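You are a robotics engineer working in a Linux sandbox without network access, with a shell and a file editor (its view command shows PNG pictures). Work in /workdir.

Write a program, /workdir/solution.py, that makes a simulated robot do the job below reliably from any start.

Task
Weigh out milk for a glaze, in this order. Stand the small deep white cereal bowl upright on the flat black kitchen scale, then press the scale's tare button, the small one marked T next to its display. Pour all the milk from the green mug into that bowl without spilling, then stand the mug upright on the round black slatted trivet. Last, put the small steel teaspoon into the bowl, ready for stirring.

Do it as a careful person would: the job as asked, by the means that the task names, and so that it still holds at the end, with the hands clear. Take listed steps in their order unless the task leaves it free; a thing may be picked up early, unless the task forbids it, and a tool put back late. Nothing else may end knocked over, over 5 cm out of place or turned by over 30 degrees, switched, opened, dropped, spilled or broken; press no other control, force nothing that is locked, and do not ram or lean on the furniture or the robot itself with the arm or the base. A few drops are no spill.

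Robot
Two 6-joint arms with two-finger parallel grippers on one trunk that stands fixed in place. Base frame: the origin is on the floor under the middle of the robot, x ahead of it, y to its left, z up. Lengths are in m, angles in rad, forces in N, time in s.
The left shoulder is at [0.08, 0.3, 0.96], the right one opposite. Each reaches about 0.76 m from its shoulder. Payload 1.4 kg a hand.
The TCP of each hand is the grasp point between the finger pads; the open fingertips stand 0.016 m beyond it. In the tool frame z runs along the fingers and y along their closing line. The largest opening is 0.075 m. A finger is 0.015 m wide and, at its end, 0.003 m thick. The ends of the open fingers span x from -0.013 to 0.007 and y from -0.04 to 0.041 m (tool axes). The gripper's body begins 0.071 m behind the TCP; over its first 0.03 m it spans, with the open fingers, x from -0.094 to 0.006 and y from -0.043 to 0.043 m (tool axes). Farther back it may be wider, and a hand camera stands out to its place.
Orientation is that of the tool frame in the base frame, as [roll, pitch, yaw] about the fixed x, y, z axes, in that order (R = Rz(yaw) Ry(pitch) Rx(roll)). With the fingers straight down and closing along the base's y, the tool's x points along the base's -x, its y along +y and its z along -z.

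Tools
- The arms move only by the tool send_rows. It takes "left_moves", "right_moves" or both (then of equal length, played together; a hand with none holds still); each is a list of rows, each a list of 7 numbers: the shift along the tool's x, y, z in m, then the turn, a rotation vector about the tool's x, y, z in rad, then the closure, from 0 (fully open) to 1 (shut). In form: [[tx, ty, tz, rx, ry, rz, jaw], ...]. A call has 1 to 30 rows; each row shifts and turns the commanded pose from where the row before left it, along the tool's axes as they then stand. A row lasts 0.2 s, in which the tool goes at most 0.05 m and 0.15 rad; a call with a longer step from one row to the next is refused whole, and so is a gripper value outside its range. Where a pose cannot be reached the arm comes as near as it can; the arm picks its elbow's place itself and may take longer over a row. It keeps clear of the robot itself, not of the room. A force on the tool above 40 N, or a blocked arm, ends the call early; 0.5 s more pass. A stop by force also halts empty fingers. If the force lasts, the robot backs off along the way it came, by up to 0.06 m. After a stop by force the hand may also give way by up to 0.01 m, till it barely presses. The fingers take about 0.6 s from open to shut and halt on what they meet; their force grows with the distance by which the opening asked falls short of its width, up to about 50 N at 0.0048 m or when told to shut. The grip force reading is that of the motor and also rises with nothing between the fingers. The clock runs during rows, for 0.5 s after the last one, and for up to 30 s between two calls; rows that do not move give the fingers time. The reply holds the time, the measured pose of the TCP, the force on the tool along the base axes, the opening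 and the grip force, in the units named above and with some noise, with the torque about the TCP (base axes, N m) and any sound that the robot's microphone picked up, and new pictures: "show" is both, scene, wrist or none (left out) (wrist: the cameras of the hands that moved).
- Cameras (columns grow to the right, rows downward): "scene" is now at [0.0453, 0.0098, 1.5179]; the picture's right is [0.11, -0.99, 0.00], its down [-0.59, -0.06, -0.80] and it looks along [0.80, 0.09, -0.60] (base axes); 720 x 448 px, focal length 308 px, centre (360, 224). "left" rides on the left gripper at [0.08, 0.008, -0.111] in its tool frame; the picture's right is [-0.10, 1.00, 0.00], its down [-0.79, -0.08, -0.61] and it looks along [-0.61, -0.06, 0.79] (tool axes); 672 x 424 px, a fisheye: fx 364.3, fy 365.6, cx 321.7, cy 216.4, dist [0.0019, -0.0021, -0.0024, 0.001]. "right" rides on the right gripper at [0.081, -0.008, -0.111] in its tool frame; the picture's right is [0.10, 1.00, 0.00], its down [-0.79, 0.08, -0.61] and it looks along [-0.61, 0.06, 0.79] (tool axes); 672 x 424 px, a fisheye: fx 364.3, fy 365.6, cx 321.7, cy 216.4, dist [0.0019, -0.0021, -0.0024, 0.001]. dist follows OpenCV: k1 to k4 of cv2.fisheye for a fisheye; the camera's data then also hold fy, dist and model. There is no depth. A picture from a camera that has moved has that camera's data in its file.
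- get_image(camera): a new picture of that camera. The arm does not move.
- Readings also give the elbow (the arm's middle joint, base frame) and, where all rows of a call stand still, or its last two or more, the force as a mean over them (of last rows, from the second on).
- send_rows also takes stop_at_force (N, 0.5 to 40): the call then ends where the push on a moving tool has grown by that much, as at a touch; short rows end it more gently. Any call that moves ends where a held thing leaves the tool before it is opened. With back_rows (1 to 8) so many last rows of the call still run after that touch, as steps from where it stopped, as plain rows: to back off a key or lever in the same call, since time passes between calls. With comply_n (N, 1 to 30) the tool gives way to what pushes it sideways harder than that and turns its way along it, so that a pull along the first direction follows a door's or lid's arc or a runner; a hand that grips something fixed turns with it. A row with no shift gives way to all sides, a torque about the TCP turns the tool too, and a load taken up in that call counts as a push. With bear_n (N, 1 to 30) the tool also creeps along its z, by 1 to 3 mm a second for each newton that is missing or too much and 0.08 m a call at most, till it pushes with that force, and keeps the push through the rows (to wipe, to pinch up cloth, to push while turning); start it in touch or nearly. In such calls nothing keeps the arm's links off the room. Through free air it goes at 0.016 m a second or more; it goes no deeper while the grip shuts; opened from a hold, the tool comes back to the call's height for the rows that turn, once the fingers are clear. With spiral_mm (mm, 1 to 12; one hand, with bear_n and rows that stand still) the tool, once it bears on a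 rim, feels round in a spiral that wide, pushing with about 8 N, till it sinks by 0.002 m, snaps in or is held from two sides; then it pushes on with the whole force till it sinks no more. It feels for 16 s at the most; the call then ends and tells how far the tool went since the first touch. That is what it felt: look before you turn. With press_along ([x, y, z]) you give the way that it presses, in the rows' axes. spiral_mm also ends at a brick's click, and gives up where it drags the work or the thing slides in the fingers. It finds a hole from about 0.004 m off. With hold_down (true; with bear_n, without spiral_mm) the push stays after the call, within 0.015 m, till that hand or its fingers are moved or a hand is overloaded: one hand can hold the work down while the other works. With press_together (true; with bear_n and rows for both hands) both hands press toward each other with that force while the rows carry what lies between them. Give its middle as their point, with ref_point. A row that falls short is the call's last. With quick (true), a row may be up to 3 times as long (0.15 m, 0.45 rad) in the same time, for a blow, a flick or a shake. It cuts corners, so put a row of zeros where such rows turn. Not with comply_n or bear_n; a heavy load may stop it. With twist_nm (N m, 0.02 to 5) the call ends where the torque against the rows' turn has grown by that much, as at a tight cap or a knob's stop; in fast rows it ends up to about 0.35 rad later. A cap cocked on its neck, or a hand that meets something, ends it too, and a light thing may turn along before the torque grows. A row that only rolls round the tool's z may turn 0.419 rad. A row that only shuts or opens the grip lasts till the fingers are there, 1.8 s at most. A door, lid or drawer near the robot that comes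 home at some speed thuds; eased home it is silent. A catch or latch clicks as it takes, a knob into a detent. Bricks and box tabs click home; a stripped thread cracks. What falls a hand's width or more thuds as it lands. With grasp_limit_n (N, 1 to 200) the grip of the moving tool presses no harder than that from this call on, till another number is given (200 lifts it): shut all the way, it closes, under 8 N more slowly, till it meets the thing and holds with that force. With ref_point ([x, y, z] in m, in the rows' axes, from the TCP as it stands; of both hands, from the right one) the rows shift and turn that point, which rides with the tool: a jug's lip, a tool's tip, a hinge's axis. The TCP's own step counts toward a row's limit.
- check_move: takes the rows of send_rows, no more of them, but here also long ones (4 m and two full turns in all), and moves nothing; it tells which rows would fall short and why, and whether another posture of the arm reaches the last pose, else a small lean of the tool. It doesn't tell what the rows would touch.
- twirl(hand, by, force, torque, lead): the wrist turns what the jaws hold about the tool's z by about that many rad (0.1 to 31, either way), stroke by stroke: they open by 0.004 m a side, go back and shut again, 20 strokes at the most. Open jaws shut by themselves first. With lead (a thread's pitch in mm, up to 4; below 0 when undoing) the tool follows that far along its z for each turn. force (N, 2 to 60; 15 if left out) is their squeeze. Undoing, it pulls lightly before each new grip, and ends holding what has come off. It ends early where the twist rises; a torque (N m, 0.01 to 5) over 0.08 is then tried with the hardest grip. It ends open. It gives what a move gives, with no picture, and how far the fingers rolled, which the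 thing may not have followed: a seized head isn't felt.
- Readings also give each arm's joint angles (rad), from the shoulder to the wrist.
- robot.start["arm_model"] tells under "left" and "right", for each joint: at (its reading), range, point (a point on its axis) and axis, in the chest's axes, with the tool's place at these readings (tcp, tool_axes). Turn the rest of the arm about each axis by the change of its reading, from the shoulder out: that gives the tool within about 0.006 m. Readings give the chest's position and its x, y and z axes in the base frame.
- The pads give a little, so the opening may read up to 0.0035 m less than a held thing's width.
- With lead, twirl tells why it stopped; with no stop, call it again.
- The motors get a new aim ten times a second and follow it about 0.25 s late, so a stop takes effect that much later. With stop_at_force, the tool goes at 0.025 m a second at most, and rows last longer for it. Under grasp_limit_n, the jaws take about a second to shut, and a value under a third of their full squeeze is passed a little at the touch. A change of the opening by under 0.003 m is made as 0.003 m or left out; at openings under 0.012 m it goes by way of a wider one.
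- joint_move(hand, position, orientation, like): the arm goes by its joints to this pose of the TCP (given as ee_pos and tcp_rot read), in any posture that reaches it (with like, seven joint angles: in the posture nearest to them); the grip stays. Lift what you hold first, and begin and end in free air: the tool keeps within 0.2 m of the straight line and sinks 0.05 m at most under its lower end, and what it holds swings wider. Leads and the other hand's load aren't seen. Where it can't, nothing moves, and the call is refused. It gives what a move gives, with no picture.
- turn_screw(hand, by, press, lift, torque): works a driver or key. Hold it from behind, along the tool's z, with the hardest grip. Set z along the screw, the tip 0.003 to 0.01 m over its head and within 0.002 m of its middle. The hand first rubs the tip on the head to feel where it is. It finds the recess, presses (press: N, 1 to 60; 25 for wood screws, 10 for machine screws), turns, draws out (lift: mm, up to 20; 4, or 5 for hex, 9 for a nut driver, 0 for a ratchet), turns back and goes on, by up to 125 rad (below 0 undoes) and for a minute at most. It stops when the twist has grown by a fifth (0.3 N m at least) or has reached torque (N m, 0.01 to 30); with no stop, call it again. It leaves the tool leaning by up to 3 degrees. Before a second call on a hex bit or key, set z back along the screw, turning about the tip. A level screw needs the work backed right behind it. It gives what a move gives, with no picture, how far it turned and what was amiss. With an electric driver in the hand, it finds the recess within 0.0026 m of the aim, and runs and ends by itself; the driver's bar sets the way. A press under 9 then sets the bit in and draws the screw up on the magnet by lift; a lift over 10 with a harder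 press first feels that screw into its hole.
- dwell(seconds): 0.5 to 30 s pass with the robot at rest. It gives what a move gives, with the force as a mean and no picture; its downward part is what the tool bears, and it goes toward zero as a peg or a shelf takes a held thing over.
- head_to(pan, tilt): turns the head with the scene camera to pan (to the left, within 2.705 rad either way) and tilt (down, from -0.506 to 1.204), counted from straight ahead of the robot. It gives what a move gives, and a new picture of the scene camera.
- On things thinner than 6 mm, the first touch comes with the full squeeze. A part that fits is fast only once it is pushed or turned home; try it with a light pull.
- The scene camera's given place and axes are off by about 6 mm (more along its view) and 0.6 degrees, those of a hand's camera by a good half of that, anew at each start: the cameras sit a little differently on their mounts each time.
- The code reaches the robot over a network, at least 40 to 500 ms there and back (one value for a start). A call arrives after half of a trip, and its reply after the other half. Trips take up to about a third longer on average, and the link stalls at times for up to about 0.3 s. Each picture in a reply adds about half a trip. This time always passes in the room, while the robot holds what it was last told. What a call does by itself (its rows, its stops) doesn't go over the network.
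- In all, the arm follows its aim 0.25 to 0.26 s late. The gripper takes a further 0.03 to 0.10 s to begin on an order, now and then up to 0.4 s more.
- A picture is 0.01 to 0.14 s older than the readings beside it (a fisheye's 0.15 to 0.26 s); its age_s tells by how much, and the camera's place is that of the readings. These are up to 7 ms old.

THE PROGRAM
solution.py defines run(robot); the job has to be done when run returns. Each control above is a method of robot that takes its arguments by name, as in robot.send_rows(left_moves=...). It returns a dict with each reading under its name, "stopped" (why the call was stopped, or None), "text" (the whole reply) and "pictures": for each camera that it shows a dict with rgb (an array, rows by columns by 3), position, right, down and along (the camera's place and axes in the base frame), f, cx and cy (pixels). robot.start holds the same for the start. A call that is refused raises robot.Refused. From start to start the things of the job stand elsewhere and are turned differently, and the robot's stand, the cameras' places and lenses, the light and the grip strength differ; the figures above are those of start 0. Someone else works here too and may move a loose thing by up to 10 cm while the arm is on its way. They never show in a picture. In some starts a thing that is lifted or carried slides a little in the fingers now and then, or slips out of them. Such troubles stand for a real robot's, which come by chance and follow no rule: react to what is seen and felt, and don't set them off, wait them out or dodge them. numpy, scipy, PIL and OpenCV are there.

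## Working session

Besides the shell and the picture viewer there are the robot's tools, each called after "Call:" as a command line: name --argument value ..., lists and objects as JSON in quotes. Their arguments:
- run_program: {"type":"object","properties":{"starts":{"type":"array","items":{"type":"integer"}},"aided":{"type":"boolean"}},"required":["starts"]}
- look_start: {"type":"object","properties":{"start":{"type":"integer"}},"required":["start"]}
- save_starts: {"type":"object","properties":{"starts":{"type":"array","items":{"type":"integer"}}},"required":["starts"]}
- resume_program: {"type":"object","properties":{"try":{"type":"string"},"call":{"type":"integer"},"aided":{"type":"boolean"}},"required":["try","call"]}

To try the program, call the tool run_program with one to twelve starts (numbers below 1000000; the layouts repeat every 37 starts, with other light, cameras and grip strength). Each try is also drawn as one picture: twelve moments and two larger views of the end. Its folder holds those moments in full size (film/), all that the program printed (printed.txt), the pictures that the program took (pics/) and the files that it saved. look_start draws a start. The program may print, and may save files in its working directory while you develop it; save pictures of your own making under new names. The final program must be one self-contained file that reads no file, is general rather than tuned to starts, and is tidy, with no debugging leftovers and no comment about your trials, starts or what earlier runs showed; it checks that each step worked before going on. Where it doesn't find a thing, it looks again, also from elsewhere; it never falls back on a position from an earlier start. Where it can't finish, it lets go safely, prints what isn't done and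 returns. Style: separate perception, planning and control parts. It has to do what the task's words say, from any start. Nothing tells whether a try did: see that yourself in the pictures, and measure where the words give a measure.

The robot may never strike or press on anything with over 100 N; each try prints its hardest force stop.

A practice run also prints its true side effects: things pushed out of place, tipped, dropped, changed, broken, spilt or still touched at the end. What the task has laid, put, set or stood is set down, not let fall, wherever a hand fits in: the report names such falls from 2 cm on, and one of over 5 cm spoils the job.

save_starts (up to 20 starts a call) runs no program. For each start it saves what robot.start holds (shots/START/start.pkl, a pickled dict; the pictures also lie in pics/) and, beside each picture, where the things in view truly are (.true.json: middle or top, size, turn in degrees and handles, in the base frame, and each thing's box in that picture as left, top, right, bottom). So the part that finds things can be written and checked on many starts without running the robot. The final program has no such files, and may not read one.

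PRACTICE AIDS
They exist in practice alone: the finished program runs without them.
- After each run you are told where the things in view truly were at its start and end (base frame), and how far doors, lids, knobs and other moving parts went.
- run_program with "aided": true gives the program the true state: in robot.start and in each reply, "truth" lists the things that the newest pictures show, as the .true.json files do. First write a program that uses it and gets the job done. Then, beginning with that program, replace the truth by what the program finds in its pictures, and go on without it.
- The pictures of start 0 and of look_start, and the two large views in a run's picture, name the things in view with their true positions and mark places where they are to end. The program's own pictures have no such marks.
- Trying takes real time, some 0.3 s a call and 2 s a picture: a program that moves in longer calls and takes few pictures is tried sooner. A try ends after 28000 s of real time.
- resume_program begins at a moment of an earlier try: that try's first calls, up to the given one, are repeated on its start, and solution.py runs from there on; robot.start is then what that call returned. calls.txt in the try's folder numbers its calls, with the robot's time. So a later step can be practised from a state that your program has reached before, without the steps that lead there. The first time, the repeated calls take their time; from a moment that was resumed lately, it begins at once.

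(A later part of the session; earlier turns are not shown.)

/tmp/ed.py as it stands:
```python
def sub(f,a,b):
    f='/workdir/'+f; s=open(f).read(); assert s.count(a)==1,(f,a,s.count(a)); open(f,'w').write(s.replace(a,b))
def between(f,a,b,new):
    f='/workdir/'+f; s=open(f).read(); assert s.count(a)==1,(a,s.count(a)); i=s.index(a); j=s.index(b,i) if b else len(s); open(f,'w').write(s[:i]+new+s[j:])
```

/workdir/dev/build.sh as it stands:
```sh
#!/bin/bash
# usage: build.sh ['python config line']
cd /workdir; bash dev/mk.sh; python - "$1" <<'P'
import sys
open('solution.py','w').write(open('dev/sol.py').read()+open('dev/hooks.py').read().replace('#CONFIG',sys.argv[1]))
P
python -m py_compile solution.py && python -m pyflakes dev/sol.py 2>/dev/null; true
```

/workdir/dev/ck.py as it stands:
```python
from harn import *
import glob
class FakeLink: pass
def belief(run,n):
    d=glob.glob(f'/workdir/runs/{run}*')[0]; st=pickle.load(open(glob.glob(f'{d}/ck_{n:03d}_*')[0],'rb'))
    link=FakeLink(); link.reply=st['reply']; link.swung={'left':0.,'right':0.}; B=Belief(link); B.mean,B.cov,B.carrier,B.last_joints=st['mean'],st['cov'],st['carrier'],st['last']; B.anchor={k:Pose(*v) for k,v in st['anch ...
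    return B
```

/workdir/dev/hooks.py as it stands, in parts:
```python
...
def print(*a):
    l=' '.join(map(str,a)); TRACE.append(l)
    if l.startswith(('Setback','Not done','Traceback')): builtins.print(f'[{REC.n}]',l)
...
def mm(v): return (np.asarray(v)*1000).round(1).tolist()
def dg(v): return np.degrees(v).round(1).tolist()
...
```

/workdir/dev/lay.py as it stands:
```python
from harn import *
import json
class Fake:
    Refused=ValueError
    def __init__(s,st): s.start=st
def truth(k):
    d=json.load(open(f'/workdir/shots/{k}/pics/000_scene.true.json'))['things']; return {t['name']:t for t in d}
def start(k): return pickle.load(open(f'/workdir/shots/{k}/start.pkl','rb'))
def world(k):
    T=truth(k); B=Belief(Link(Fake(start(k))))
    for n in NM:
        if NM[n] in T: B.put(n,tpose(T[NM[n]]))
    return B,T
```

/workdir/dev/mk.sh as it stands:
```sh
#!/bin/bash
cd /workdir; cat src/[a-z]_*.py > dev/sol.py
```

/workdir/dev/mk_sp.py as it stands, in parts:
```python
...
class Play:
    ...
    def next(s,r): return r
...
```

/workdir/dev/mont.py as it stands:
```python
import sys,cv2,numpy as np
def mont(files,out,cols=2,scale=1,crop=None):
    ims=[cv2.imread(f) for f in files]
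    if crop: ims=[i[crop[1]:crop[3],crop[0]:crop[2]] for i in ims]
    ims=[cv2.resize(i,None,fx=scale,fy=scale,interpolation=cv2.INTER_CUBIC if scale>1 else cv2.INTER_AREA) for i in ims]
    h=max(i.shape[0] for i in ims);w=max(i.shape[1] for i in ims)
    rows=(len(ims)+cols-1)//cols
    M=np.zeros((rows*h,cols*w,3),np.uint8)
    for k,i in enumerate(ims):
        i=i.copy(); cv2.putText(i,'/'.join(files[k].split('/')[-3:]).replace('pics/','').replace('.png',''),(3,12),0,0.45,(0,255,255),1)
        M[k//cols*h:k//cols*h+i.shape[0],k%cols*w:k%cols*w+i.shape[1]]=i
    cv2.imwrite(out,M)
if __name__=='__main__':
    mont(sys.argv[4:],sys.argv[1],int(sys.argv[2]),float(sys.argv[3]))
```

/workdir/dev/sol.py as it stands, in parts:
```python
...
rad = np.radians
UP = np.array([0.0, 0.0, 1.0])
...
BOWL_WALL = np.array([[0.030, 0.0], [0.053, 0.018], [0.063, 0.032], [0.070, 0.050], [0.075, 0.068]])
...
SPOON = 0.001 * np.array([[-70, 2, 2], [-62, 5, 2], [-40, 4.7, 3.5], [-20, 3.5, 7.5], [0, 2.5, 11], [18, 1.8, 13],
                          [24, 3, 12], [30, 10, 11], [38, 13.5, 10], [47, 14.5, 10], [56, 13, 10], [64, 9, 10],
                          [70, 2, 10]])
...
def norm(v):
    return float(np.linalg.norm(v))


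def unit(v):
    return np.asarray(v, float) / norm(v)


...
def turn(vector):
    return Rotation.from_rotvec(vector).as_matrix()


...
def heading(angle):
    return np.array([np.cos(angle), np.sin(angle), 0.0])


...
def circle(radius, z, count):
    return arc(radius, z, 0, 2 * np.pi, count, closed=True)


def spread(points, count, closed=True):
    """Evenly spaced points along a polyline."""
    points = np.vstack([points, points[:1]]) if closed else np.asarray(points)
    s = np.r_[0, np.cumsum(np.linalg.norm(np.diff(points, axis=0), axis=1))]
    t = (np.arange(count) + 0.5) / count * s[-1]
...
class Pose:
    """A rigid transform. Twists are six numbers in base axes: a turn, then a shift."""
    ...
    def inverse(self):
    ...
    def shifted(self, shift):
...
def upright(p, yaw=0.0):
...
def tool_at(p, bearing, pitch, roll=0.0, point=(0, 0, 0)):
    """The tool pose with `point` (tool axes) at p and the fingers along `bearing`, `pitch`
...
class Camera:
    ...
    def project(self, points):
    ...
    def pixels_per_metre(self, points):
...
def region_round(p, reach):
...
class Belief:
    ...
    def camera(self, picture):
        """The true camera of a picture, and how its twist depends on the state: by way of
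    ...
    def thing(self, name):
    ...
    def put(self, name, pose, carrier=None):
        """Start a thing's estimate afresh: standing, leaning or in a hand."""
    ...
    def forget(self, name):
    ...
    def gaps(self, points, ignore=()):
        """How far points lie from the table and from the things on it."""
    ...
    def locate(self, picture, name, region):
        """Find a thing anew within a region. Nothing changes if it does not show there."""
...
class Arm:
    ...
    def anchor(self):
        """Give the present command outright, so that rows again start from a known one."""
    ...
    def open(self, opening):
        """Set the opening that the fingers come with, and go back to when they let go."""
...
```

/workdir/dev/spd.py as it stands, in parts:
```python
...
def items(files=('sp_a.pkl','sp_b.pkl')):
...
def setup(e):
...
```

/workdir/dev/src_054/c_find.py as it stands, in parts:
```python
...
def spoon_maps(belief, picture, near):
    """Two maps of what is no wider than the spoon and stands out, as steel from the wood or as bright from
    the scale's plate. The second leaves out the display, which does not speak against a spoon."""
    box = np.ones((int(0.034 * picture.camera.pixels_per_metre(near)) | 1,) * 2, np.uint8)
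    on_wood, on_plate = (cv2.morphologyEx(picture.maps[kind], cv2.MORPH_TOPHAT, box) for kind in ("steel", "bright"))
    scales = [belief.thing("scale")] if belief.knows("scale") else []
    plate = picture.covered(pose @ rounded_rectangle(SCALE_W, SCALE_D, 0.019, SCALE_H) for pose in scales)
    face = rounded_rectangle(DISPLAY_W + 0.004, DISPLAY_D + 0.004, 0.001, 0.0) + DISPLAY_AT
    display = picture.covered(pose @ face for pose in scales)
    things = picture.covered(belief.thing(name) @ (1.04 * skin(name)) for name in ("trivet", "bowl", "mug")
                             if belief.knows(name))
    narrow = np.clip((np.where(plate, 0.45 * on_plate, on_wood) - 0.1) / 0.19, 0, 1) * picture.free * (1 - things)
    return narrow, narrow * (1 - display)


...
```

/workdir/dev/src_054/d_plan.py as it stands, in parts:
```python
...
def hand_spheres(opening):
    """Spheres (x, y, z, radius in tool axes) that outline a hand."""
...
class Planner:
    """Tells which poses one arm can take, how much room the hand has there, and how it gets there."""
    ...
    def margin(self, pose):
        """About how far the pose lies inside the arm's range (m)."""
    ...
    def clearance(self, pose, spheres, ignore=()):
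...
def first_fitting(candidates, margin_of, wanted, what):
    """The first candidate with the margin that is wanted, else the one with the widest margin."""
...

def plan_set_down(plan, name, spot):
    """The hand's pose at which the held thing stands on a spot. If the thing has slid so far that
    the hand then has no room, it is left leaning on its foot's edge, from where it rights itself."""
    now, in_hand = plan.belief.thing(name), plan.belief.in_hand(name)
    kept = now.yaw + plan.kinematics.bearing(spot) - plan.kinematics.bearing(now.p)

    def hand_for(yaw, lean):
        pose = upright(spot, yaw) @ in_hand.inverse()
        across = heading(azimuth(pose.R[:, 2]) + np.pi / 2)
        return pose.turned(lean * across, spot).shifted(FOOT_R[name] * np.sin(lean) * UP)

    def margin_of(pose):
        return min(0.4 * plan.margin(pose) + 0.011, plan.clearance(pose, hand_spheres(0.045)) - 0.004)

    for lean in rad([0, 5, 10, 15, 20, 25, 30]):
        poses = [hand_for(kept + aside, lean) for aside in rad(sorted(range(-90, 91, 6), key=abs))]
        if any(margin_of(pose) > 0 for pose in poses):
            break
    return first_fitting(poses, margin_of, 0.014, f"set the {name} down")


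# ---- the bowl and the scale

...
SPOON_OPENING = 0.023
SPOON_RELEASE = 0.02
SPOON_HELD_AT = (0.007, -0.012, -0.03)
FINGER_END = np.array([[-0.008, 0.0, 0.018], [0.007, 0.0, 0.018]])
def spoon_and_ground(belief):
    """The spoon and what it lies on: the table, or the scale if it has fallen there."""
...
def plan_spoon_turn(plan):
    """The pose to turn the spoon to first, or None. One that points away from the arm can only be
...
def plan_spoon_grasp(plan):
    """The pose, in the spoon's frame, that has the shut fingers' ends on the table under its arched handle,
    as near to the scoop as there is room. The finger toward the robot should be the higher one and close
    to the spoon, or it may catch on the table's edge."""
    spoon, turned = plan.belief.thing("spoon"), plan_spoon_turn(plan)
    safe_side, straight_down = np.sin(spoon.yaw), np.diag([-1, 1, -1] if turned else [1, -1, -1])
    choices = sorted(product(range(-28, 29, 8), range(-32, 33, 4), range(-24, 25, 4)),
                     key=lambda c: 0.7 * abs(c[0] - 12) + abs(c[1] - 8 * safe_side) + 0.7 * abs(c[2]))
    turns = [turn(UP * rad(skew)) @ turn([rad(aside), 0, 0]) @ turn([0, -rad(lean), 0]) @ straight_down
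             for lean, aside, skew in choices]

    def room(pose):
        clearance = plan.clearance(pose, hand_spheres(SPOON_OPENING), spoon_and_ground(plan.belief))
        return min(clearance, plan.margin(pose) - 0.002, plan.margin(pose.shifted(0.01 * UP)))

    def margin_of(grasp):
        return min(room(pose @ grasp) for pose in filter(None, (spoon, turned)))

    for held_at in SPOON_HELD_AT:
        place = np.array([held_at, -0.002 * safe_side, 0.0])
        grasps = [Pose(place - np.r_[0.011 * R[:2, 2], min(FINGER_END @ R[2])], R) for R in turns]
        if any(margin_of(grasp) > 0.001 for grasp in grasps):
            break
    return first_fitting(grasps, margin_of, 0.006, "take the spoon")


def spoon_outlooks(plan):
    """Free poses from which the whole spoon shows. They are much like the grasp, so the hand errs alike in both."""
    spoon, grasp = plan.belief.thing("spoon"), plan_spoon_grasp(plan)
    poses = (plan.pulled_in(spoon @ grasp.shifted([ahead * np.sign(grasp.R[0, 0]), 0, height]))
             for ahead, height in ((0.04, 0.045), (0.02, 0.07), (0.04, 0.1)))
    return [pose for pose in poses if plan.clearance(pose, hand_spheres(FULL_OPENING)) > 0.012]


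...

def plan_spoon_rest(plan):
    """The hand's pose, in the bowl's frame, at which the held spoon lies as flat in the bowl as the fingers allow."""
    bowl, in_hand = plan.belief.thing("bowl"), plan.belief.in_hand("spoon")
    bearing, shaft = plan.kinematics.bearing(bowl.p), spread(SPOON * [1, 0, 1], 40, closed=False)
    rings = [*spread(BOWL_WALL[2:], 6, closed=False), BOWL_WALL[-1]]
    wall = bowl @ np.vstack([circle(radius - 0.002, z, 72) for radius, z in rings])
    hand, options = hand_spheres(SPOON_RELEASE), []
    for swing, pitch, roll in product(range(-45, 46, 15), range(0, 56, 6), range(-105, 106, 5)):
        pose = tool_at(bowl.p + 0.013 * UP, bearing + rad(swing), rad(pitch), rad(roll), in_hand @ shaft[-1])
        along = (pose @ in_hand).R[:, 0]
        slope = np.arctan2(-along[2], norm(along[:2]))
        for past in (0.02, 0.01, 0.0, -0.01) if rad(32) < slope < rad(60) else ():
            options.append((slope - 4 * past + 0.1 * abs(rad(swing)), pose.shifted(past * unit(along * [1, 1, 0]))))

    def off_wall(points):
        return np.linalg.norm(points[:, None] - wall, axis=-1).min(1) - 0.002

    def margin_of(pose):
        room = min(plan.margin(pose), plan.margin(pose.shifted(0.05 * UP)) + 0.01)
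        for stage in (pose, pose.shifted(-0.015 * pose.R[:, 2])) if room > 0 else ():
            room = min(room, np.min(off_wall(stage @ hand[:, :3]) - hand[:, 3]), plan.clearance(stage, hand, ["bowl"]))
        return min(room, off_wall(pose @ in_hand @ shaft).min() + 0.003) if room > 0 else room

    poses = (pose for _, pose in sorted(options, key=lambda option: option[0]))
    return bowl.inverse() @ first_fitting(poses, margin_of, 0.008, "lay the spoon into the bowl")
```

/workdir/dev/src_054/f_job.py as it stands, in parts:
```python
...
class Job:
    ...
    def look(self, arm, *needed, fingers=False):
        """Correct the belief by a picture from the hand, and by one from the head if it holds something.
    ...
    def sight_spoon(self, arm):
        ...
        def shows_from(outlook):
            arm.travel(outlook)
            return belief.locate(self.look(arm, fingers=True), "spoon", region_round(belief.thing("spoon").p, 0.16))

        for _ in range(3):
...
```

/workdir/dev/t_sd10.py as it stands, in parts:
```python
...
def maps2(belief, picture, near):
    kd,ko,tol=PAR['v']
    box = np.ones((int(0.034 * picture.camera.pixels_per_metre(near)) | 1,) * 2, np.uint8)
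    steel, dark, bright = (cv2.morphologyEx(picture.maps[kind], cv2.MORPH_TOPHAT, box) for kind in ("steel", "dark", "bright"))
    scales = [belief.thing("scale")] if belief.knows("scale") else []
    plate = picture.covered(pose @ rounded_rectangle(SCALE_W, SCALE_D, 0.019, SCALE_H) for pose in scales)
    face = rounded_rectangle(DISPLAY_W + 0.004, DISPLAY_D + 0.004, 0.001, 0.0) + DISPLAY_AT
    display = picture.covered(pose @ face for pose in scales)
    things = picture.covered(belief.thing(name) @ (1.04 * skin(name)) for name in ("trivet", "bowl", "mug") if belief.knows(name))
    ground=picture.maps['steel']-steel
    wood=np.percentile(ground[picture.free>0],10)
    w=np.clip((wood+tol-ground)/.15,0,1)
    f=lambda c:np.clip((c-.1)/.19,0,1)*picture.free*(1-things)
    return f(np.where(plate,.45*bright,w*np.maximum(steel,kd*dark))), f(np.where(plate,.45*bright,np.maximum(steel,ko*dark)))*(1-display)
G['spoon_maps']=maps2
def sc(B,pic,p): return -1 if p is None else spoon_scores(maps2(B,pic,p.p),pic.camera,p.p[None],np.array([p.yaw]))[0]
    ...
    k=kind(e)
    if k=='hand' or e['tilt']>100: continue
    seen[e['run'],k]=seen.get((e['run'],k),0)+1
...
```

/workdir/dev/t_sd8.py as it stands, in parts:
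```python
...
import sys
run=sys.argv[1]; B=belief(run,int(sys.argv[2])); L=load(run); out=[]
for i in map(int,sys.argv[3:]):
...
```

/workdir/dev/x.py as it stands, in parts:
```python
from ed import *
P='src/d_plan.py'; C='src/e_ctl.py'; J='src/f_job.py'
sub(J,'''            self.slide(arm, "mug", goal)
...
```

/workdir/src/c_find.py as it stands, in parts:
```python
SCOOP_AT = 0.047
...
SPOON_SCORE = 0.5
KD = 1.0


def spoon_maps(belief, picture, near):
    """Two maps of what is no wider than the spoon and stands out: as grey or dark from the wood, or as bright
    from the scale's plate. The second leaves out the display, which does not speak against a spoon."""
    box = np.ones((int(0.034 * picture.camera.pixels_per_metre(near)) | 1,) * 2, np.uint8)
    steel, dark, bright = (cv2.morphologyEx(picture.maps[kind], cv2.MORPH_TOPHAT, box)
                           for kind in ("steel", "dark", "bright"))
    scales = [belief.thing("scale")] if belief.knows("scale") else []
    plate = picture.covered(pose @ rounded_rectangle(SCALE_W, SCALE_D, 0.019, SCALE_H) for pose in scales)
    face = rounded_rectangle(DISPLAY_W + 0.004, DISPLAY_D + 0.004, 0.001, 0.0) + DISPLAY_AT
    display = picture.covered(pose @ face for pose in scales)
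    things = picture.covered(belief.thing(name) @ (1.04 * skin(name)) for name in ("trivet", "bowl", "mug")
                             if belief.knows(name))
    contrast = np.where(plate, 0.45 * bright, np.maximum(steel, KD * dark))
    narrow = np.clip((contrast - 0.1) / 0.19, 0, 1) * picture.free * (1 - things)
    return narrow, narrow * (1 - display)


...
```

```bash
cd /workdir/dev; python - <<'P'
import re
s=open('t_sd10.py').read()
a=s.index("    ground=picture"); b=s.index("G['spoon_maps']")
s=s[:a]+'''    brown=cv2.morphologyEx(picture.maps['grey'],cv2.MORPH_BLACKHAT,box)
    f=lambda c:np.clip((c-.1)/.19,0,1)*picture.free*(1-things)
    n=f(np.where(plate,.45*bright,np.maximum(steel,np.minimum(kd*dark,ko*brown))))
    return n,n*(1-display)
'''+s[b:]
open('t_sd10.py','w').write(s)
P
export OMP_NUM_THREADS=1; V="[(0,0,0),(1.3,1,0),(1.6,.7,0),(1.2,1.6,0)]"; (timeout 570 python t_sd10.py /tmp/ra.pkl "$V" sp_c.pkl sp_a.pkl &  timeout 570 python t_sd10.py /tmp/rb.pkl "$V" sp_b.pkl; wait); python t_sd9b.py; cp ../runs/050_start72/ov_024.jpg /tmp/m.jpg; sed 's/^run=sys.argv\[1\]/import t_sd10; t_sd10.PAR["v"]=eval(sys.argv.pop(1)); spoon_maps=t_sd10.maps2\nrun=sys.argv[1]/' t_sd8.py > t_sd8b.py; for v in "(1.3,1,0)" "(1.6,.7,0)" "(1.2,1.6,0)"; do python t_sd8b.py "$v" 055_start221 194 195 196 197 201; done
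```

```text
('close', (0, 0, 0)) 79 true [0.61 0.63 0.64 0.66 0.66 0.68 0.68 0.69 0.69 0.69] false wood [0.64 0.44 0.43 0.39 0.38 0.37 0.37 0.34] plate [0.39 0.39 0.38]
     [('050_start72', 24, np.float32(0.64), [451.0, 376.0, 880.0]), ('039_start28', 17, np.float32(0.44), [379.0, 138.0, 880.0]), ('039_start2', 31, np.float32(0.43), [374.0, 137.0, 880.0]), ('051_start108', 268, np.float32(0.39), [713.0, 184.0, 880.0])]
    shift [0. 0. 0.] [0. 0. 0.] [('042_start28', 17), ('052_start207', 267), ('039_start28', 17), ('039_start31', 16)]
('close', (1.2, 1.6, 0)) 79 true [-1.   -1.    0.38  0.4   0.45  0.46  0.49  0.5   0.52  0.52] false wood [0.56 0.5  0.44 0.43 0.42 0.39 0.39 0.39] plate [0.39 0.39 0.38]
     [('050_start72', 24, np.float32(0.56), [447.0, 380.0, 880.0]), ('052_start207', 267, np.float32(0.5), [461.0, -41.0, 880.0]), ('045_start50', 139, np.float32(0.44), [667.0, 141.0, 880.0]), ('039_start2', 31, np.float32(0.43), [376.0, 137.0, 880.0])]
    shift [2.5 1.4 0. ] [7.  6.9 0. ] [('039_start2', 31), ('043_start42', 39), ('039_start28', 17), ('039_start15', 39)]
('close', (1.3, 1, 0)) 79 true [-1.   -1.    0.38  0.43  0.46  0.5   0.5   0.5   0.52  0.52] false wood [0.57 0.48 0.45 0.44 0.43 0.39 0.39 0.39] plate [0.39 0.38 0.37]
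     [('050_start72', 24, np.float32(0.57), [447.0, 380.0, 880.0]), ('052_start207', 267, np.float32(0.48), [461.0, -41.0, 880.0]), ('039_start2', 31, np.float32(0.45), [372.0, 135.0, 880.0]), ('045_start50', 139, np.float32(0.44), [667.0, 142.0, 880.0])]
    shift [2.5 1.2 0. ] [7.  4.9 0. ] [('039_start2', 31), ('043_start42', 39), ('039_start28', 17), ('048_start70', 184)]
('close', (1.6, 0.7, 0)) 79 true [-1.   -1.    0.41  0.43  0.45  0.46  0.46  0.47  0.48  0.53] false wood [0.57 0.46 0.45 0.43 0.39 0.39 0.39 0.38] plate [0.39 0.38 0.37]
     [('050_start72', 24, np.float32(0.57), [447.0, 380.0, 880.0]), ('039_start28', 17, np.float32(0.46), [379.0, 138.0, 880.0]), ('039_start2', 31, np.float32(0.45), [372.0, 135.0, 880.0]), ('045_start50', 139, np.float32(0.43), [667.0, 142.0, 880.0])]
    shift [2.4 1.2 0. ] [7.  4.8 0. ] [('039_start2', 31), ('043_start42', 39), ('051_start108', 268), ('041_start28', 17)]
('scene', (0, 0, 0)) 206 true [0.42 0.46 0.54 0.54 0.57 0.58 0.58 0.58 0.58 0.6 ] false wood [0.53 0.53 0.53 0.51 0.5  0.5  0.5  0.47] plate [0.45 0.45 0.45]
     [('051_start108', 136, np.float32(0.53), [442.0, -69.0, 880.0]), ('045_start52', 133, np.float32(0.53), [410.0, 10.0, 880.0]), ('043_start43', 119, np.float32(0.53), [447.0, 3.0, 880.0]), ('051_start108', 264, np.float32(0.51), [443.0, -70.0, 880.0])]
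    shift [0. 0. 0.] [0. 0. 0.] [('046_start57', 120), ('040_start17', 5), ('045_start48', 70), ('043_start73', 137)]
('scene', (1.2, 1.6, 0)) 206 true [0.49 0.54 0.57 0.58 0.63 0.63 0.67 0.68 0.69 0.71] false wood [0.58 0.56 0.54 0.53 0.53 0.52 0.52 0.49] plate [0.45 0.45 0.45]
     [('036_start1', 157, np.float32(0.58), [407.0, 10.0, 880.0]), ('051_start108', 136, np.float32(0.56), [442.0, -71.0, 880.0]), ('045_start52', 133, np.float32(0.54), [409.0, 10.0, 880.0]), ('036_start1', 97, np.float32(0.53), [406.0, 6.0, 880.0])]
    shift [1.2 0.5 0. ] [6.6 2.3 0. ] [('046_start57', 120), ('040_start17', 5), ('052_start207', 274), ('052_start207', 223)]
('scene', (1.3, 1, 0)) 206 true [0.44 0.49 0.55 0.57 0.58 0.58 0.61 0.62 0.65 0.65] false wood [0.57 0.57 0.56 0.53 0.53 0.52 0.52 0.5 ] plate [0.45 0.45 0.45]
     [('043_start42', 82, np.float32(0.57), [408.0, 7.0, 880.0]), ('051_start108', 136, np.float32(0.57), [442.0, -71.0, 880.0]), ('045_start52', 133, np.float32(0.56), [408.0, 10.0, 880.0]), ('036_start1', 157, np.float32(0.53), [407.0, 10.0, 880.0])]
    shift [0.7 0.4 0. ] [5.9 1.6 0. ] [('046_start57', 120), ('040_start17', 5), ('045_start48', 70), ('045_start48', 162)]
('scene', (1.6, 0.7, 0)) 206 true [0.42 0.46 0.54 0.57 0.58 0.58 0.59 0.59 0.6  0.61] false wood [0.59 0.54 0.54 0.53 0.51 0.5  0.5  0.47] plate [0.45 0.45 0.45]
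     [('051_start108', 136, np.float32(0.59), [442.0, -70.0, 880.0]), ('045_start52', 51, np.float32(0.54), [412.0, 9.0, 880.0]), ('045_start52', 133, np.float32(0.54), [410.0, 7.0, 880.0]), ('051_start108', 264, np.float32(0.53), [442.0, -70.0, 880.0])]
    shift [0.6 0.3 0. ] [3.3 1.3 0. ] [('046_start57', 120), ('040_start17', 5), ('045_start48', 70), ('045_start48', 162)]
195 [610.3 178.8 880. ] -93.5 [0.6113477]
196 [608.8 181.1 880. ] -93.0 [0.4139007]
197 [612.2 178.5 880. ] -93.0 [0.54313767]
201 [609.1 181.4 880. ] -92.5 [0.5343276]
195 [609.7 176.8 880. ] -92.0 [0.5192136]
196 [608.  175.8 880. ] -92.0 [0.3989187]
197 [610.6 178.5 880. ] -93.5 [0.49170294]
201 [609.1 181.4 880. ] -92.5 [0.5343276]
195 [610.3 178.1 880. ] -93.5 [0.6840973]
196 [610.3 183.  880. ] -94.0 [0.51665056]
197 [612.8 180.1 880. ] -93.0 [0.62520796]
201 [609.1 181.4 880. ] -92.5 [0.5343276]cp: cannot stat '../runs/050_start72/ov_024.jpg': No such file or directory
```

```bash
cd /workdir/dev; python - <<'P'
s=open('t_sd10.py').read()
a=s.index("    brown="); b=s.index("G['spoon_maps']")
s=s[:a]+'''    ground=picture.maps['steel']-steel
    w=ground<np.percentile(ground,10)+tol
    f=lambda c:np.clip((c-.1)/.19,0,1)*picture.free*(1-things)
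    n=f(np.where(plate,.45*bright,w*np.maximum(steel,kd*dark)))
    return n,n*(1-display)
'''+s[b:]
s=s.replace("if k=='hand' or","if k!='scene' or").replace("%4!=1","%3!=1")
open('t_sd10.py','w').write(s)
P
export OMP_NUM_THREADS=1; V="[(0,0,9),(1,1,.3),(1,1,.42),(1.2,1,.42)]"; (timeout 570 python t_sd10.py /tmp/ra.pkl "$V" sp_c.pkl sp_a.pkl &  timeout 570 python t_sd10.py /tmp/rb.pkl "$V" sp_b.pkl; wait); python t_sd9b.py; for v in "(1,1,.3)" "(1.2,1,.42)"; do python t_sd8b.py "$v" 055_start221 194 195 196 197; done; python - <<'P'
from spd import *
for e in items(['sp_b.pkl']):
    if e['run']=='050_start72' and e['i']==24:
        B,pic,T=setup(e); im=pic.rgb[...,::-1].astype(np.uint8).copy(); u=pic.camera.project(np.array([.451,.376,.88])); cv2.circle(im,tuple(u.astype(int).tolist()),5,(0,0,255),2); cv2.imwrite('/tmp/m.png',im); print(mm(T.p),dg(T.yaw))
P
```

```text
('scene', (0, 0, 9)) 261 true [0.42 0.46 0.56 0.56 0.56 0.57 0.57 0.58 0.58 0.58] false wood [0.55 0.53 0.52 0.52 0.52 0.52 0.51 0.5 ] plate [0.45 0.44 0.44]
     [('043_start43', 51, np.float32(0.55), [445.0, -1.0, 880.0]), ('045_start52', 133, np.float32(0.53), [410.0, 10.0, 880.0]), ('051_start108', 63, np.float32(0.52), [439.0, -70.0, 880.0]), ('043_start43', 124, np.float32(0.52), [446.0, 2.0, 880.0])]
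    shift [0. 0. 0.] [0. 0. 0.] [('046_start57', 120), ('040_start17', 5), ('043_start73', 55), ('043_start73', 122)]
('scene', (1, 1, 0.3)) 261 true [0.57 0.57 0.58 0.61 0.65 0.7  0.71 0.71 0.72 0.73] false wood [0.56 0.53 0.51 0.51 0.51 0.5  0.5  0.5 ] plate [0.45 0.45 0.45]
     [('043_start73', 5, np.float32(0.56), [703.0, 282.0, 880.0]), ('036_start3', 5, np.float32(0.53), [660.0, 326.0, 880.0]), ('045_start49', 5, np.float32(0.51), [665.0, 285.0, 880.0]), ('047_start49', 5, np.float32(0.51), [665.0, 285.0, 880.0])]
    shift [1.5 0.7 0. ] [8.6 2.7 0. ] [('040_start17', 5), ('052_start207', 258), ('052_start207', 223), ('046_start57', 120)]
('scene', (1, 1, 0.42)) 261 true [0.57 0.57 0.57 0.61 0.65 0.7  0.71 0.71 0.72 0.73] false wood [0.63 0.58 0.56 0.56 0.55 0.54 0.52 0.52] plate [0.45 0.45 0.45]
     [('041_start36', 27, np.float32(0.63), [485.0, 47.0, 880.0]), ('045_start49', 206, np.float32(0.58), [444.0, 50.0, 880.0]), ('045_start49', 5, np.float32(0.56), [432.0, 51.0, 880.0]), ('047_start49', 5, np.float32(0.56), [432.0, 51.0, 880.0])]
    shift [1.6 0.7 0. ] [8.6 2.7 0. ] [('052_start207', 258), ('040_start17', 5), ('052_start207', 223), ('046_start57', 120)]
('scene', (1.2, 1, 0.42)) 261 true [0.57 0.57 0.67 0.67 0.72 0.73 0.73 0.73 0.74 0.74] false wood [0.65 0.59 0.57 0.56 0.56 0.55 0.55 0.54] plate [0.45 0.45 0.44]
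     [('041_start36', 27, np.float32(0.65), [485.0, 47.0, 880.0]), ('045_start49', 206, np.float32(0.59), [444.0, 50.0, 880.0]), ('036_start36', 44, np.float32(0.57), [483.0, 48.0, 880.0]), ('045_start49', 5, np.float32(0.56), [432.0, 51.0, 880.0])]
    shift [1.7 0.8 0. ] [7.3 3.  0. ] [('052_start207', 258), ('052_start207', 223), ('040_start17', 5), ('046_start57', 151)]
195 [610.1 177.3 880. ] -94.0 [0.610716]
196 [610.3 182.4 880. ] -94.0 [0.5152787]
197 [611.7 179.4 880. ] -94.0 [0.5963576]
195 [609.8 178.7 880. ] -94.5 [0.6904206]
196 [611.  181.7 880. ] -94.0 [0.59985113]
197 [611.7 179.3 880. ] -94.0 [0.67983264]
[545. 268. 877.] 1.0
```

View /tmp/m.png

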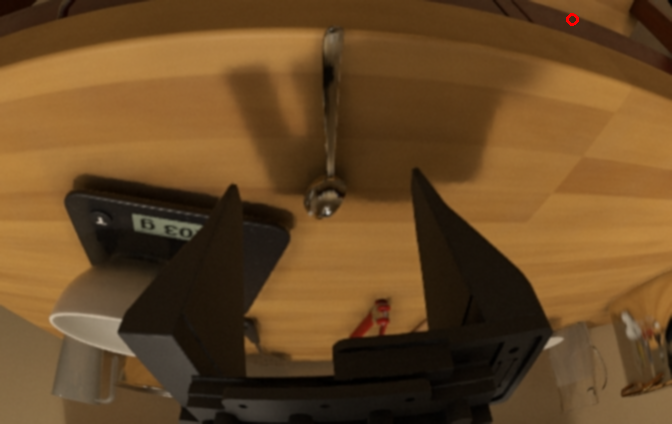

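```bash
cd /workdir/dev; python - <<'P'
from ed import *
sub('src/c_find.py','KD = 1.0\n','')
between('src/c_find.py','    """Two maps of what is no wider','    scales = [belief','''    """Two maps of what is no wider than the spoon and stands out, as steel from the wood or as bright from
    the scale's plate. The second leaves out the display, which does not speak against a spoon."""
    box = np.ones((int(0.034 * picture.camera.pixels_per_metre(near)) | 1,) * 2, np.uint8)
    on_wood, dark, bright = (cv2.morphologyEx(picture.maps[kind], cv2.MORPH_TOPHAT, box)
                             for kind in ("steel", "dark", "bright"))
    if picture.source == "scene":
        # From afar the thin handle may show merely as dark, and much that is in view is not the wooden top.
        ground = picture.maps["steel"] - on_wood
        on_wood = np.maximum(on_wood, 1.2 * dark) * (ground < np.percentile(ground, 10) + 0.33)
''')
sub('src/c_find.py','''    contrast = np.where(plate, 0.45 * bright, np.maximum(steel, KD * dark))
    narrow = np.clip((contrast - 0.1) / 0.19, 0, 1) * picture.free * (1 - things)
''','''    narrow = np.clip((np.where(plate, 0.45 * bright, on_wood) - 0.1) / 0.19, 0, 1) * picture.free * (1 - things)
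''')
sub('src/f_job.py','''            return belief.locate(self.look(arm, fingers=True), "spoon", region_round(belief.thing("spoon").p, 0.16))
''','''            picture, scoop = self.look(arm, fingers=True), belief.thing("spoon") @ [SCOOP_AT, 0, 0]
            return any(belief.locate(picture, "spoon", region_round(scoop, reach)) for reach in (0.04, 0.14))
''')
# planning
sub('src/d_plan.py','''def plan_set_down(plan, name, spot):''','''def first_usable(groups, margin_of, least):
    """The first group of candidates in which one has more than the least margin, else the last group."""
    for group in groups:
        if any(margin_of(candidate) > least for candidate in group):
            break
    return group


def plan_set_down(plan, name, spot):''')
between('src/d_plan.py','    for lean in rad([0, 5, 10, 15, 20, 25, 30]):','# ---- the bowl and the scale','''    groups = ([hand_for(kept + aside, lean) for aside in rad(sorted(range(-90, 91, 6), key=abs))]
              for lean in rad([0, 5, 10, 15, 20, 25, 30]))
    return first_fitting(first_usable(groups, margin_of, 0.0), margin_of, 0.014, f"set the {name} down")


''')
between('src/d_plan.py','    for held_at in SPOON_HELD_AT:','def spoon_outlooks','''    def grasps_at(held_at, crowded):
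        place = np.array([held_at, -0.002 * safe_side, 0.0])
        if crowded:
            beside = spoon @ [[held_at, 0.012, 0.004], [held_at, -0.012, 0.004]]
            place[1] = (0.005, -0.005)[np.argmax(plan.belief.gaps(beside, ignored))]
        return [Pose(place - np.r_[0.011 * R[:2, 2], min(FINGER_END @ R[2])], R) for R in turns]

    groups = (grasps_at(held_at, crowded) for held_at, crowded in product(SPOON_HELD_AT, (False, True)))
    return first_fitting(first_usable(groups, margin_of, 0.001), margin_of, 0.006, "take the spoon")


''')
sub('src/d_plan.py','''    spoon, turned = plan.belief.thing("spoon"), plan_spoon_turn(plan)
''','''    spoon, turned, ignored = plan.belief.thing("spoon"), plan_spoon_turn(plan), spoon_and_ground(plan.belief)
''')
sub('src/d_plan.py','hand_spheres(SPOON_OPENING), spoon_and_ground(plan.belief))','hand_spheres(SPOON_OPENING), ignored)')
sub('src/d_plan.py','''    to the spoon, or it may catch on the table's edge."""''','''    to the spoon, or it may catch on the table's edge. Next to another thing, the hand keeps to the free side."""''')
between('src/d_plan.py','def plan_spoon_rest(plan):',None,'''def plan_spoon_rest(plan):
    """The hand's pose, in the bowl's frame, at which the held spoon lies as flat in the bowl as the fingers allow.
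    In a far bowl it may have to lie nearer to the arm than the middle, or steeply."""
    bowl, in_hand = plan.belief.thing("bowl"), plan.belief.in_hand("spoon")
    bearing, shaft = plan.kinematics.bearing(bowl.p), spread(SPOON * [1, 0, 1], 40, closed=False)
    rings = [*spread(BOWL_WALL[2:], 6, closed=False), BOWL_WALL[-1]]
    wall = bowl @ np.vstack([circle(radius - 0.002, z, 72) for radius, z in rings])
    hand = hand_spheres(SPOON_RELEASE)

    def poses_for(short, flattest, steepest):
        tip, options = bowl.p + 0.013 * UP - short * heading(bearing), []
        for swing, pitch, roll in product(range(-45, 46, 15), range(0, 56, 6), range(-105, 106, 5)):
            pose = tool_at(tip, bearing + rad(swing), rad(pitch), rad(roll), in_hand @ shaft[-1])
            along = (pose @ in_hand).R[:, 0]
            slope = np.arctan2(-along[2], norm(along[:2]))
            for past in (0.02, 0.01, 0.0, -0.01) if rad(flattest) < slope < rad(steepest) else ():
                options.append((slope - 4 * past + 0.1 * abs(rad(swing)), pose.shifted(past * unit(along * [1, 1, 0]))))
        return [pose for _, pose in sorted(options, key=lambda option: option[0])]

    def off_wall(points):
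        return np.linalg.norm(points[:, None] - wall, axis=-1).min(1) - 0.002

    def margin_of(pose):
        room = min(plan.margin(pose), plan.margin(pose.shifted(0.05 * UP)) + 0.01)
        for stage in (pose, pose.shifted(-0.015 * pose.R[:, 2])) if room > 0 else ():
            room = min(room, np.min(off_wall(stage @ hand[:, :3]) - hand[:, 3]), plan.clearance(stage, hand, ["bowl"]))
        return min(room, off_wall(pose @ in_hand @ shaft).min() + 0.003) if room > 0 else room

    groups = (poses_for(*limits) for limits in ((0.0, 32, 60), (0.015, 32, 60), (0.015, 60, 80)))
    poses = first_usable(groups, margin_of, 0.003)
    return bowl.inverse() @ first_fitting(poses, margin_of, 0.008, "lay the spoon into the bowl")
''')
P
bash mk.sh; awk 'length>120{print FILENAME": "FNR}' ../src/*.py; cat > t_fb.py <<'P'
from ck import *
import time
B=belief('055_start221',217); L=Planner('left',B); t0=time.time()
r=plan_spoon_rest(L); s=r@B.in_hand('spoon'); print('rest',dg(np.arcsin(-s.R[2,0])),dg(np.arcsin(-r.R[2,2])),mm(s@[.07,0,.01]),time.time()-t0)
B=belief('055_start219',290); L=Planner('left',B); t0=time.time(); S=B.thing('spoon'); print(mm(S.p),mm(B.thing('scale').p))
for dx in (-.006,-.003,0,.003,.006):
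    B.put('spoon',S.shifted([dx,0,0])); t0=time.time()
    try:
        g=plan_spoon_grasp(L); P=B.thing('spoon')@g; print(dx,mm(g@[0,0,.0175]),dg(np.arcsin(-P.R[2,2])),dg(np.arcsin(P.R[2,1])),mm(L.clearance(P,hand_spheres(SPOON_OPENING),spoon_and_ground(B))),len(spoon_outlooks(L)),time.time()-t0)
    except Setback as e: print(dx,e,time.time()-t0)
P
OMP_NUM_THREADS=1 python t_fb.py
```

```text
rest 74.4 18.0 [ 11.2 -27.   11.3] 8.476535320281982
[573.7 137.3 880. ] [697.9  94.7 879.7]
-0.006 [ 3.  -3.5  3.2] 48.5 32.0 5.3 3 2.955044746398926
-0.003 [ 3.  -3.5  3.2] 48.5 32.0 2.3 3 4.638326406478882
0 [3.  3.5 3.2] 48.5 32.0 6.2 3 5.2519025802612305
0.003 [3.  3.5 3.2] 48.5 32.0 3.2 3 5.691566228866577
0.006 there is no way to take the spoon 7.661427736282349
```

```bash
cd /workdir; bash dev/build.sh "RESUME='/workdir/runs/055_start221/ck_217_lay_spoon.pkl'"; sed -n 215,219p runs/055_start221/calls.txt
```

```text
215 389.9 s send_rows
216 392.5 s send_rows
217 396.3 s head_to
218 400.3 s head_to
219 404.5 s head_to
```

Call:
resume_program --try "055_start221" --call 217 --aided true

```text
start 221: the program ran to its end; ended at 443 s after 20 calls; force stops 0; side effects: teaspoon was let fall 3 cm into its place; picture: runs/056_start221/film.png
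truly, at the start (base frame, m): cereal bowl middle [0.738, 0.218, 0.914], turned -15.0 degrees; kitchen scale middle [0.73, -0.006, 0.889], turned -90.0 degrees; kitchen scale tare button middle [0.644, -0.061, 0.899], slid to -0.0 (shut 0.0, open 0.002); mug middle [0.824, -0.231, 0.927], turned 10.0 degrees; trivet middle [0.65, -0.336, 0.889], turned 0.0 degrees; teaspoon middle [0.611, 0.185, 0.887], turned -93.0 degrees
truly, at the end (base frame, m): cereal bowl middle [0.722, -0.013, 0.932], turned -59.0 degrees; kitchen scale middle [0.73, -0.006, 0.889], turned -90.0 degrees; kitchen scale tare button middle [0.644, -0.061, 0.899], slid to -0.0 (shut 0.0, open 0.002); mug middle [0.631, -0.34, 0.945], turned -171.0 degrees; trivet middle [0.65, -0.336, 0.889], turned 0.0 degrees; teaspoon middle [0.729, -0.039, 0.945], turned 106.0 degrees
truly, parts that move: kitchen scale tare button slides from 0 (shut) to 2 (open) mm: -0 at the start, -0 to 0.8 on the way, -0 at the end; cutlery drawer slides from 0 (shut) to 400 (open) mm: 0 at the start, 0 to 0 on the way, 0 at the end
[237   442] cpu 7
```

```bash
cd /workdir/dev; python - <<'P'
from ed import *
sub('src/d_plan.py','first_usable(groups, margin_of, 0.003)','first_usable(groups, margin_of, 0.001)')
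P
bash build.sh "RESUME='/workdir/runs/055_start221/ck_217_lay_spoon.pkl'"
```

```text
(no output)
```

Call:
resume_program --try "055_start221" --call 217 --aided true

```text
start 221: the program ran to its end; ended at 457 s after 27 calls; force stops 0; side effects: none; picture: runs/057_start221/film.png
truly, at the start (base frame, m): cereal bowl middle [0.738, 0.218, 0.914], turned -15.0 degrees; kitchen scale middle [0.73, -0.006, 0.889], turned -90.0 degrees; kitchen scale tare button middle [0.644, -0.061, 0.899], slid to -0.0 (shut 0.0, open 0.002); mug middle [0.824, -0.231, 0.927], turned 10.0 degrees; trivet middle [0.65, -0.336, 0.889], turned 0.0 degrees; teaspoon middle [0.611, 0.185, 0.887], turned -93.0 degrees
truly, at the end (base frame, m): cereal bowl middle [0.73, 0.0, 0.932], turned -34.0 degrees; kitchen scale middle [0.73, -0.006, 0.889], turned -90.0 degrees; kitchen scale tare button middle [0.644, -0.061, 0.899], slid to -0.0 (shut 0.0, open 0.002); mug middle [0.631, -0.34, 0.945], turned -171.0 degrees; trivet middle [0.65, -0.336, 0.889], turned 0.0 degrees; teaspoon middle [0.718, 0.047, 0.951], turned -94.0 degrees
truly, parts that move: kitchen scale tare button slides from 0 (shut) to 2 (open) mm: -0 at the start, -0 to -0 on the way, -0 at the end; cutlery drawer slides from 0 (shut) to 400 (open) mm: 0 at the start, 0 to 0 on the way, 0 at the end
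[244   457] cpu 9
```

```bash
cd /workdir; cat runs/057_start221/trace.txt | cut -c1-220; python dev/mont.py /tmp/m.png 3 0.7 runs/057_start221/ov_*.jpg; bash dev/build.sh "RESUME='/workdir/runs/055_start219/ck_290_lay_spoon.pkl'"
```

```text
[217     0] ===== lay_spoon
[217     0] plan_spoon_rest pitch 18.0 slope 41.5 (7.8s)
[222   414] left {'bowl': 1.0} hand [1.6, -0.7, 2.1] 0.3 | scale [0.2, -1.2] -0.3 bowl [0.7, -0.2] mug [-0.4, -1.2] -1.0 trivet [-2.3, 0.8] spoon* [1.6, -2.3, -5.0] tilt 68.0
[223   414] scene {'scale': 0.83, 'trivet': 0.88, 'mug': 0.61} | scale [0.1, -1.2] -0.3 bowl [0.7, -0.2] mug [-0.5, -1.2] -1.0 trivet [-2.4, 0.8] spoon* [1.6, -2.3, -5.0] tilt 68.0
[227   420] left {'scale': 1.0} hand [-0.8, -1.0, -0.5] 0.1 | scale [0.1, -1.1] -0.3 bowl [0.7, -0.2] mug [-0.4, -1.1] -1.0 trivet [-2.4, 0.9] spoon* [-0.2, -2.7, -5.6] tilt 68.0
[228   420] scene {'trivet': 0.85, 'bowl': 0.81, 'mug': 0.64} | scale [0.0, -1.0] -0.3 bowl [0.6, -0.2] mug [-0.5, -1.0] -1.0 trivet [-2.5, 1.0] spoon* [-0.2, -2.8, -5.6] tilt 68.0
[229   424] lag left [2.6, -1.9, 15.3] [0.0, -0.7, -0.8, -0.5, -0.0, 0.1] lead [-0.1, 0.7, 0.4, -0.6, -0.4, -0.3]
[235   434] view left bowl 50 -20 70
[236   435]  lag left [-1.5, 1.1, -11.1] [-0.1, 0.5, 0.6, 0.6, -0.4, 0.2] lead [0.1, -0.3, -0.3, 0.9, 0.0, 0.3]
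[239   443]  left {'scale': 1.0, 'bowl': 0.33, 'mug': 0.71} hand [-0.9, -1.1, 0.8] 0.3 | scale [0.1, -0.9] -0.3 bowl [-7.3, -13.1] mug [-0.6, -0.9] -1.0 trivet [-2.4, 1.1]
[239   443]  locate bowl True [730.4, -1.9, 898.0] -179.1 1.00 | scale [0.1, -1.1] -0.3 bowl [0.4, -1.9] mug [-0.7, -1.0] -1.0 trivet [-2.5, 0.9]
[239   443] steel_in_bowl 0.0 (0.0s)
[239   443] view left bowl 50 20 -70
[242   451]  left {'scale': 0.98, 'bowl': 1.0} hand [-1.2, -0.8, -1.2] 0.1 | scale [0.0, -0.9] -0.3 bowl [0.4, -0.8] mug [-0.7, -0.9] -1.0 trivet [-2.5, 1.1]
[242   451] steel_in_bowl 0.01527079578867495 (0.0s)
[244   457] cpu 9
```

View /tmp/m.png

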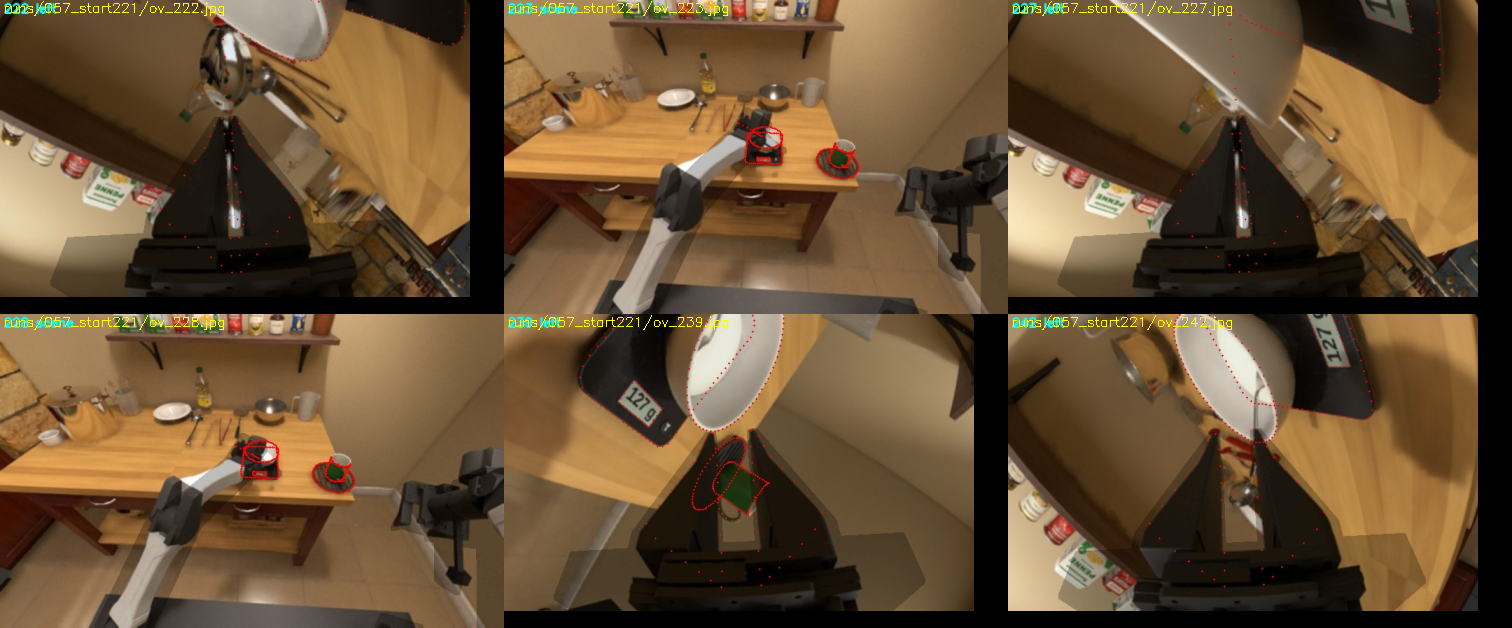

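```bash
cd /workdir/dev; cat > t_rest4.py <<'P'
from lay import *
import sol,sys,time
LAST={}
_ff=sol.first_fitting
def ff(c,m,w,what):
    r=_ff(c,m,w,what); LAST['m']=m(r); return r
sol.first_fitting=ff
sol.first_usable=lambda groups,m,least:next(iter(groups))
def grasp(held,lean,aside):
    R=turn([rad(aside),0,0])@turn([0,-rad(lean),0])@np.diag([1,-1,-1]); return Pose(np.array([held,0,0])-np.r_[0.011*R[:2,2],min(FINGER_END@R[2])],R)
B,T=world(36); L=Planner('left',B); B.put('mug',B.thing('trivet').shifted(.018*UP))
for r in map(float,sys.argv[1:]):
    b=L.kinematics.base+r*heading(rad(-25)); B.put('bowl',upright([b[0],b[1],.898])); B.put('scale',upright([b[0],b[1],.88],rad(-90)))
    for held in (.007,-.003,-.012):
        o=[]
        for lean,aside in ((12,0),(12,-16),(12,16),(20,0),(28,0),(28,16)):
            g=grasp(held,lean,aside); B.forget('spoon'); B.anchor['spoon']=g.inverse(); B.carrier['spoon']='left'
            try: p=plan_spoon_rest(L); o.append('%d/%d: %2.0f,%4.1f'%(lean,aside,dg(np.arcsin(-(p@g.inverse()).R[2,0])),LAST['m']*1e3))
            except Setback: o.append('%d/%d: none   '%(lean,aside))
        print(r,held,*o,sep=' | ',flush=True)
P
export OMP_NUM_THREADS=1; (python t_rest4.py .64 .70 > /tmp/a.txt & python t_rest4.py .67 .735 > /tmp/b.txt; wait); sort /tmp/a.txt /tmp/b.txt; grep -h "plan_spoon_rest" ../runs/055*/trace.txt | awk '{print $(NF-3),$(NF-1)}' | tr '\n' ';'
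```

```text
0.64 | -0.003 | 12/0: 41,10.0 | 12/-16: 41,10.2 | 12/16: 41, 9.5 | 20/0: 43,10.8 | 28/0: 44, 9.1 | 28/16: 44, 8.9
0.64 | -0.012 | 12/0: 43,10.6 | 12/-16: 43,11.0 | 12/16: 43,10.1 | 20/0: 44, 9.0 | 28/0: 44, 8.7 | 28/16: 44, 8.5
0.64 | 0.007 | 12/0: 44, 8.8 | 12/-16: 44, 9.0 | 12/16: 44, 8.3 | 20/0: 46,10.0 | 28/0: 47, 8.4 | 28/16: 47, 8.2
0.67 | -0.003 | 12/0: 53,13.1 | 12/-16: 53,13.4 | 12/16: 53,12.7 | 20/0: 48,10.9 | 28/0: 47, 9.8 | 28/16: 47, 9.6
0.67 | -0.012 | 12/0: 45, 8.5 | 12/-16: 45, 8.6 | 12/16: 45, 8.1 | 20/0: 44, 9.0 | 28/0: 47,10.7 | 28/16: 47,10.8
0.67 | 0.007 | 12/0: 57,11.2 | 12/-16: 57,11.5 | 12/16: 57,10.8 | 20/0: 52, 9.1 | 28/0: 55,11.1 | 28/16: 55,11.2
0.7 | -0.003 | 12/0: 59,12.5 | 12/-16: 59,12.2 | 12/16: 59,12.5 | 20/0: 57, 9.5 | 28/0: 51, 8.3 | 28/16: 51, 8.3
0.7 | -0.012 | 12/0: 50, 9.3 | 12/-16: 50, 9.4 | 12/16: 50, 8.9 | 20/0: 48,10.5 | 28/0: 51,12.0 | 28/16: 51,12.2
0.7 | 0.007 | 12/0: 59, 5.6 | 12/-16: 59, 6.0 | 12/16: 59, 6.0 | 20/0: 57, 5.5 | 28/0: 59, 8.6 | 28/16: 59, 8.6
0.735 | -0.003 | 12/0: 56, 3.0 | 12/-16: 56, 3.1 | 12/16: 56, 3.1 | 20/0: 57, 4.6 | 28/0: 58, 4.8 | 28/16: 58, 5.0
0.735 | -0.012 | 12/0: 56, 9.4 | 12/-16: 56, 9.1 | 12/16: 56, 9.6 | 20/0: 57,11.4 | 28/0: 56,10.9 | 28/16: 56,10.9
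0.735 | 0.007 | 12/0: none    | 12/-16: none    | 12/16: none    | 20/0: 57, 0.1 | 28/0: 58, 2.9 | 28/16: 58, 2.7
42.0 43.6;42.0 41.0;42.0 40.8;30.0 53.4;36.0 46.9;30.0 56.4;48.0 37.5;30.0 56.2;30.0 56.0;30.0 56.9;36.0 46.9;
```

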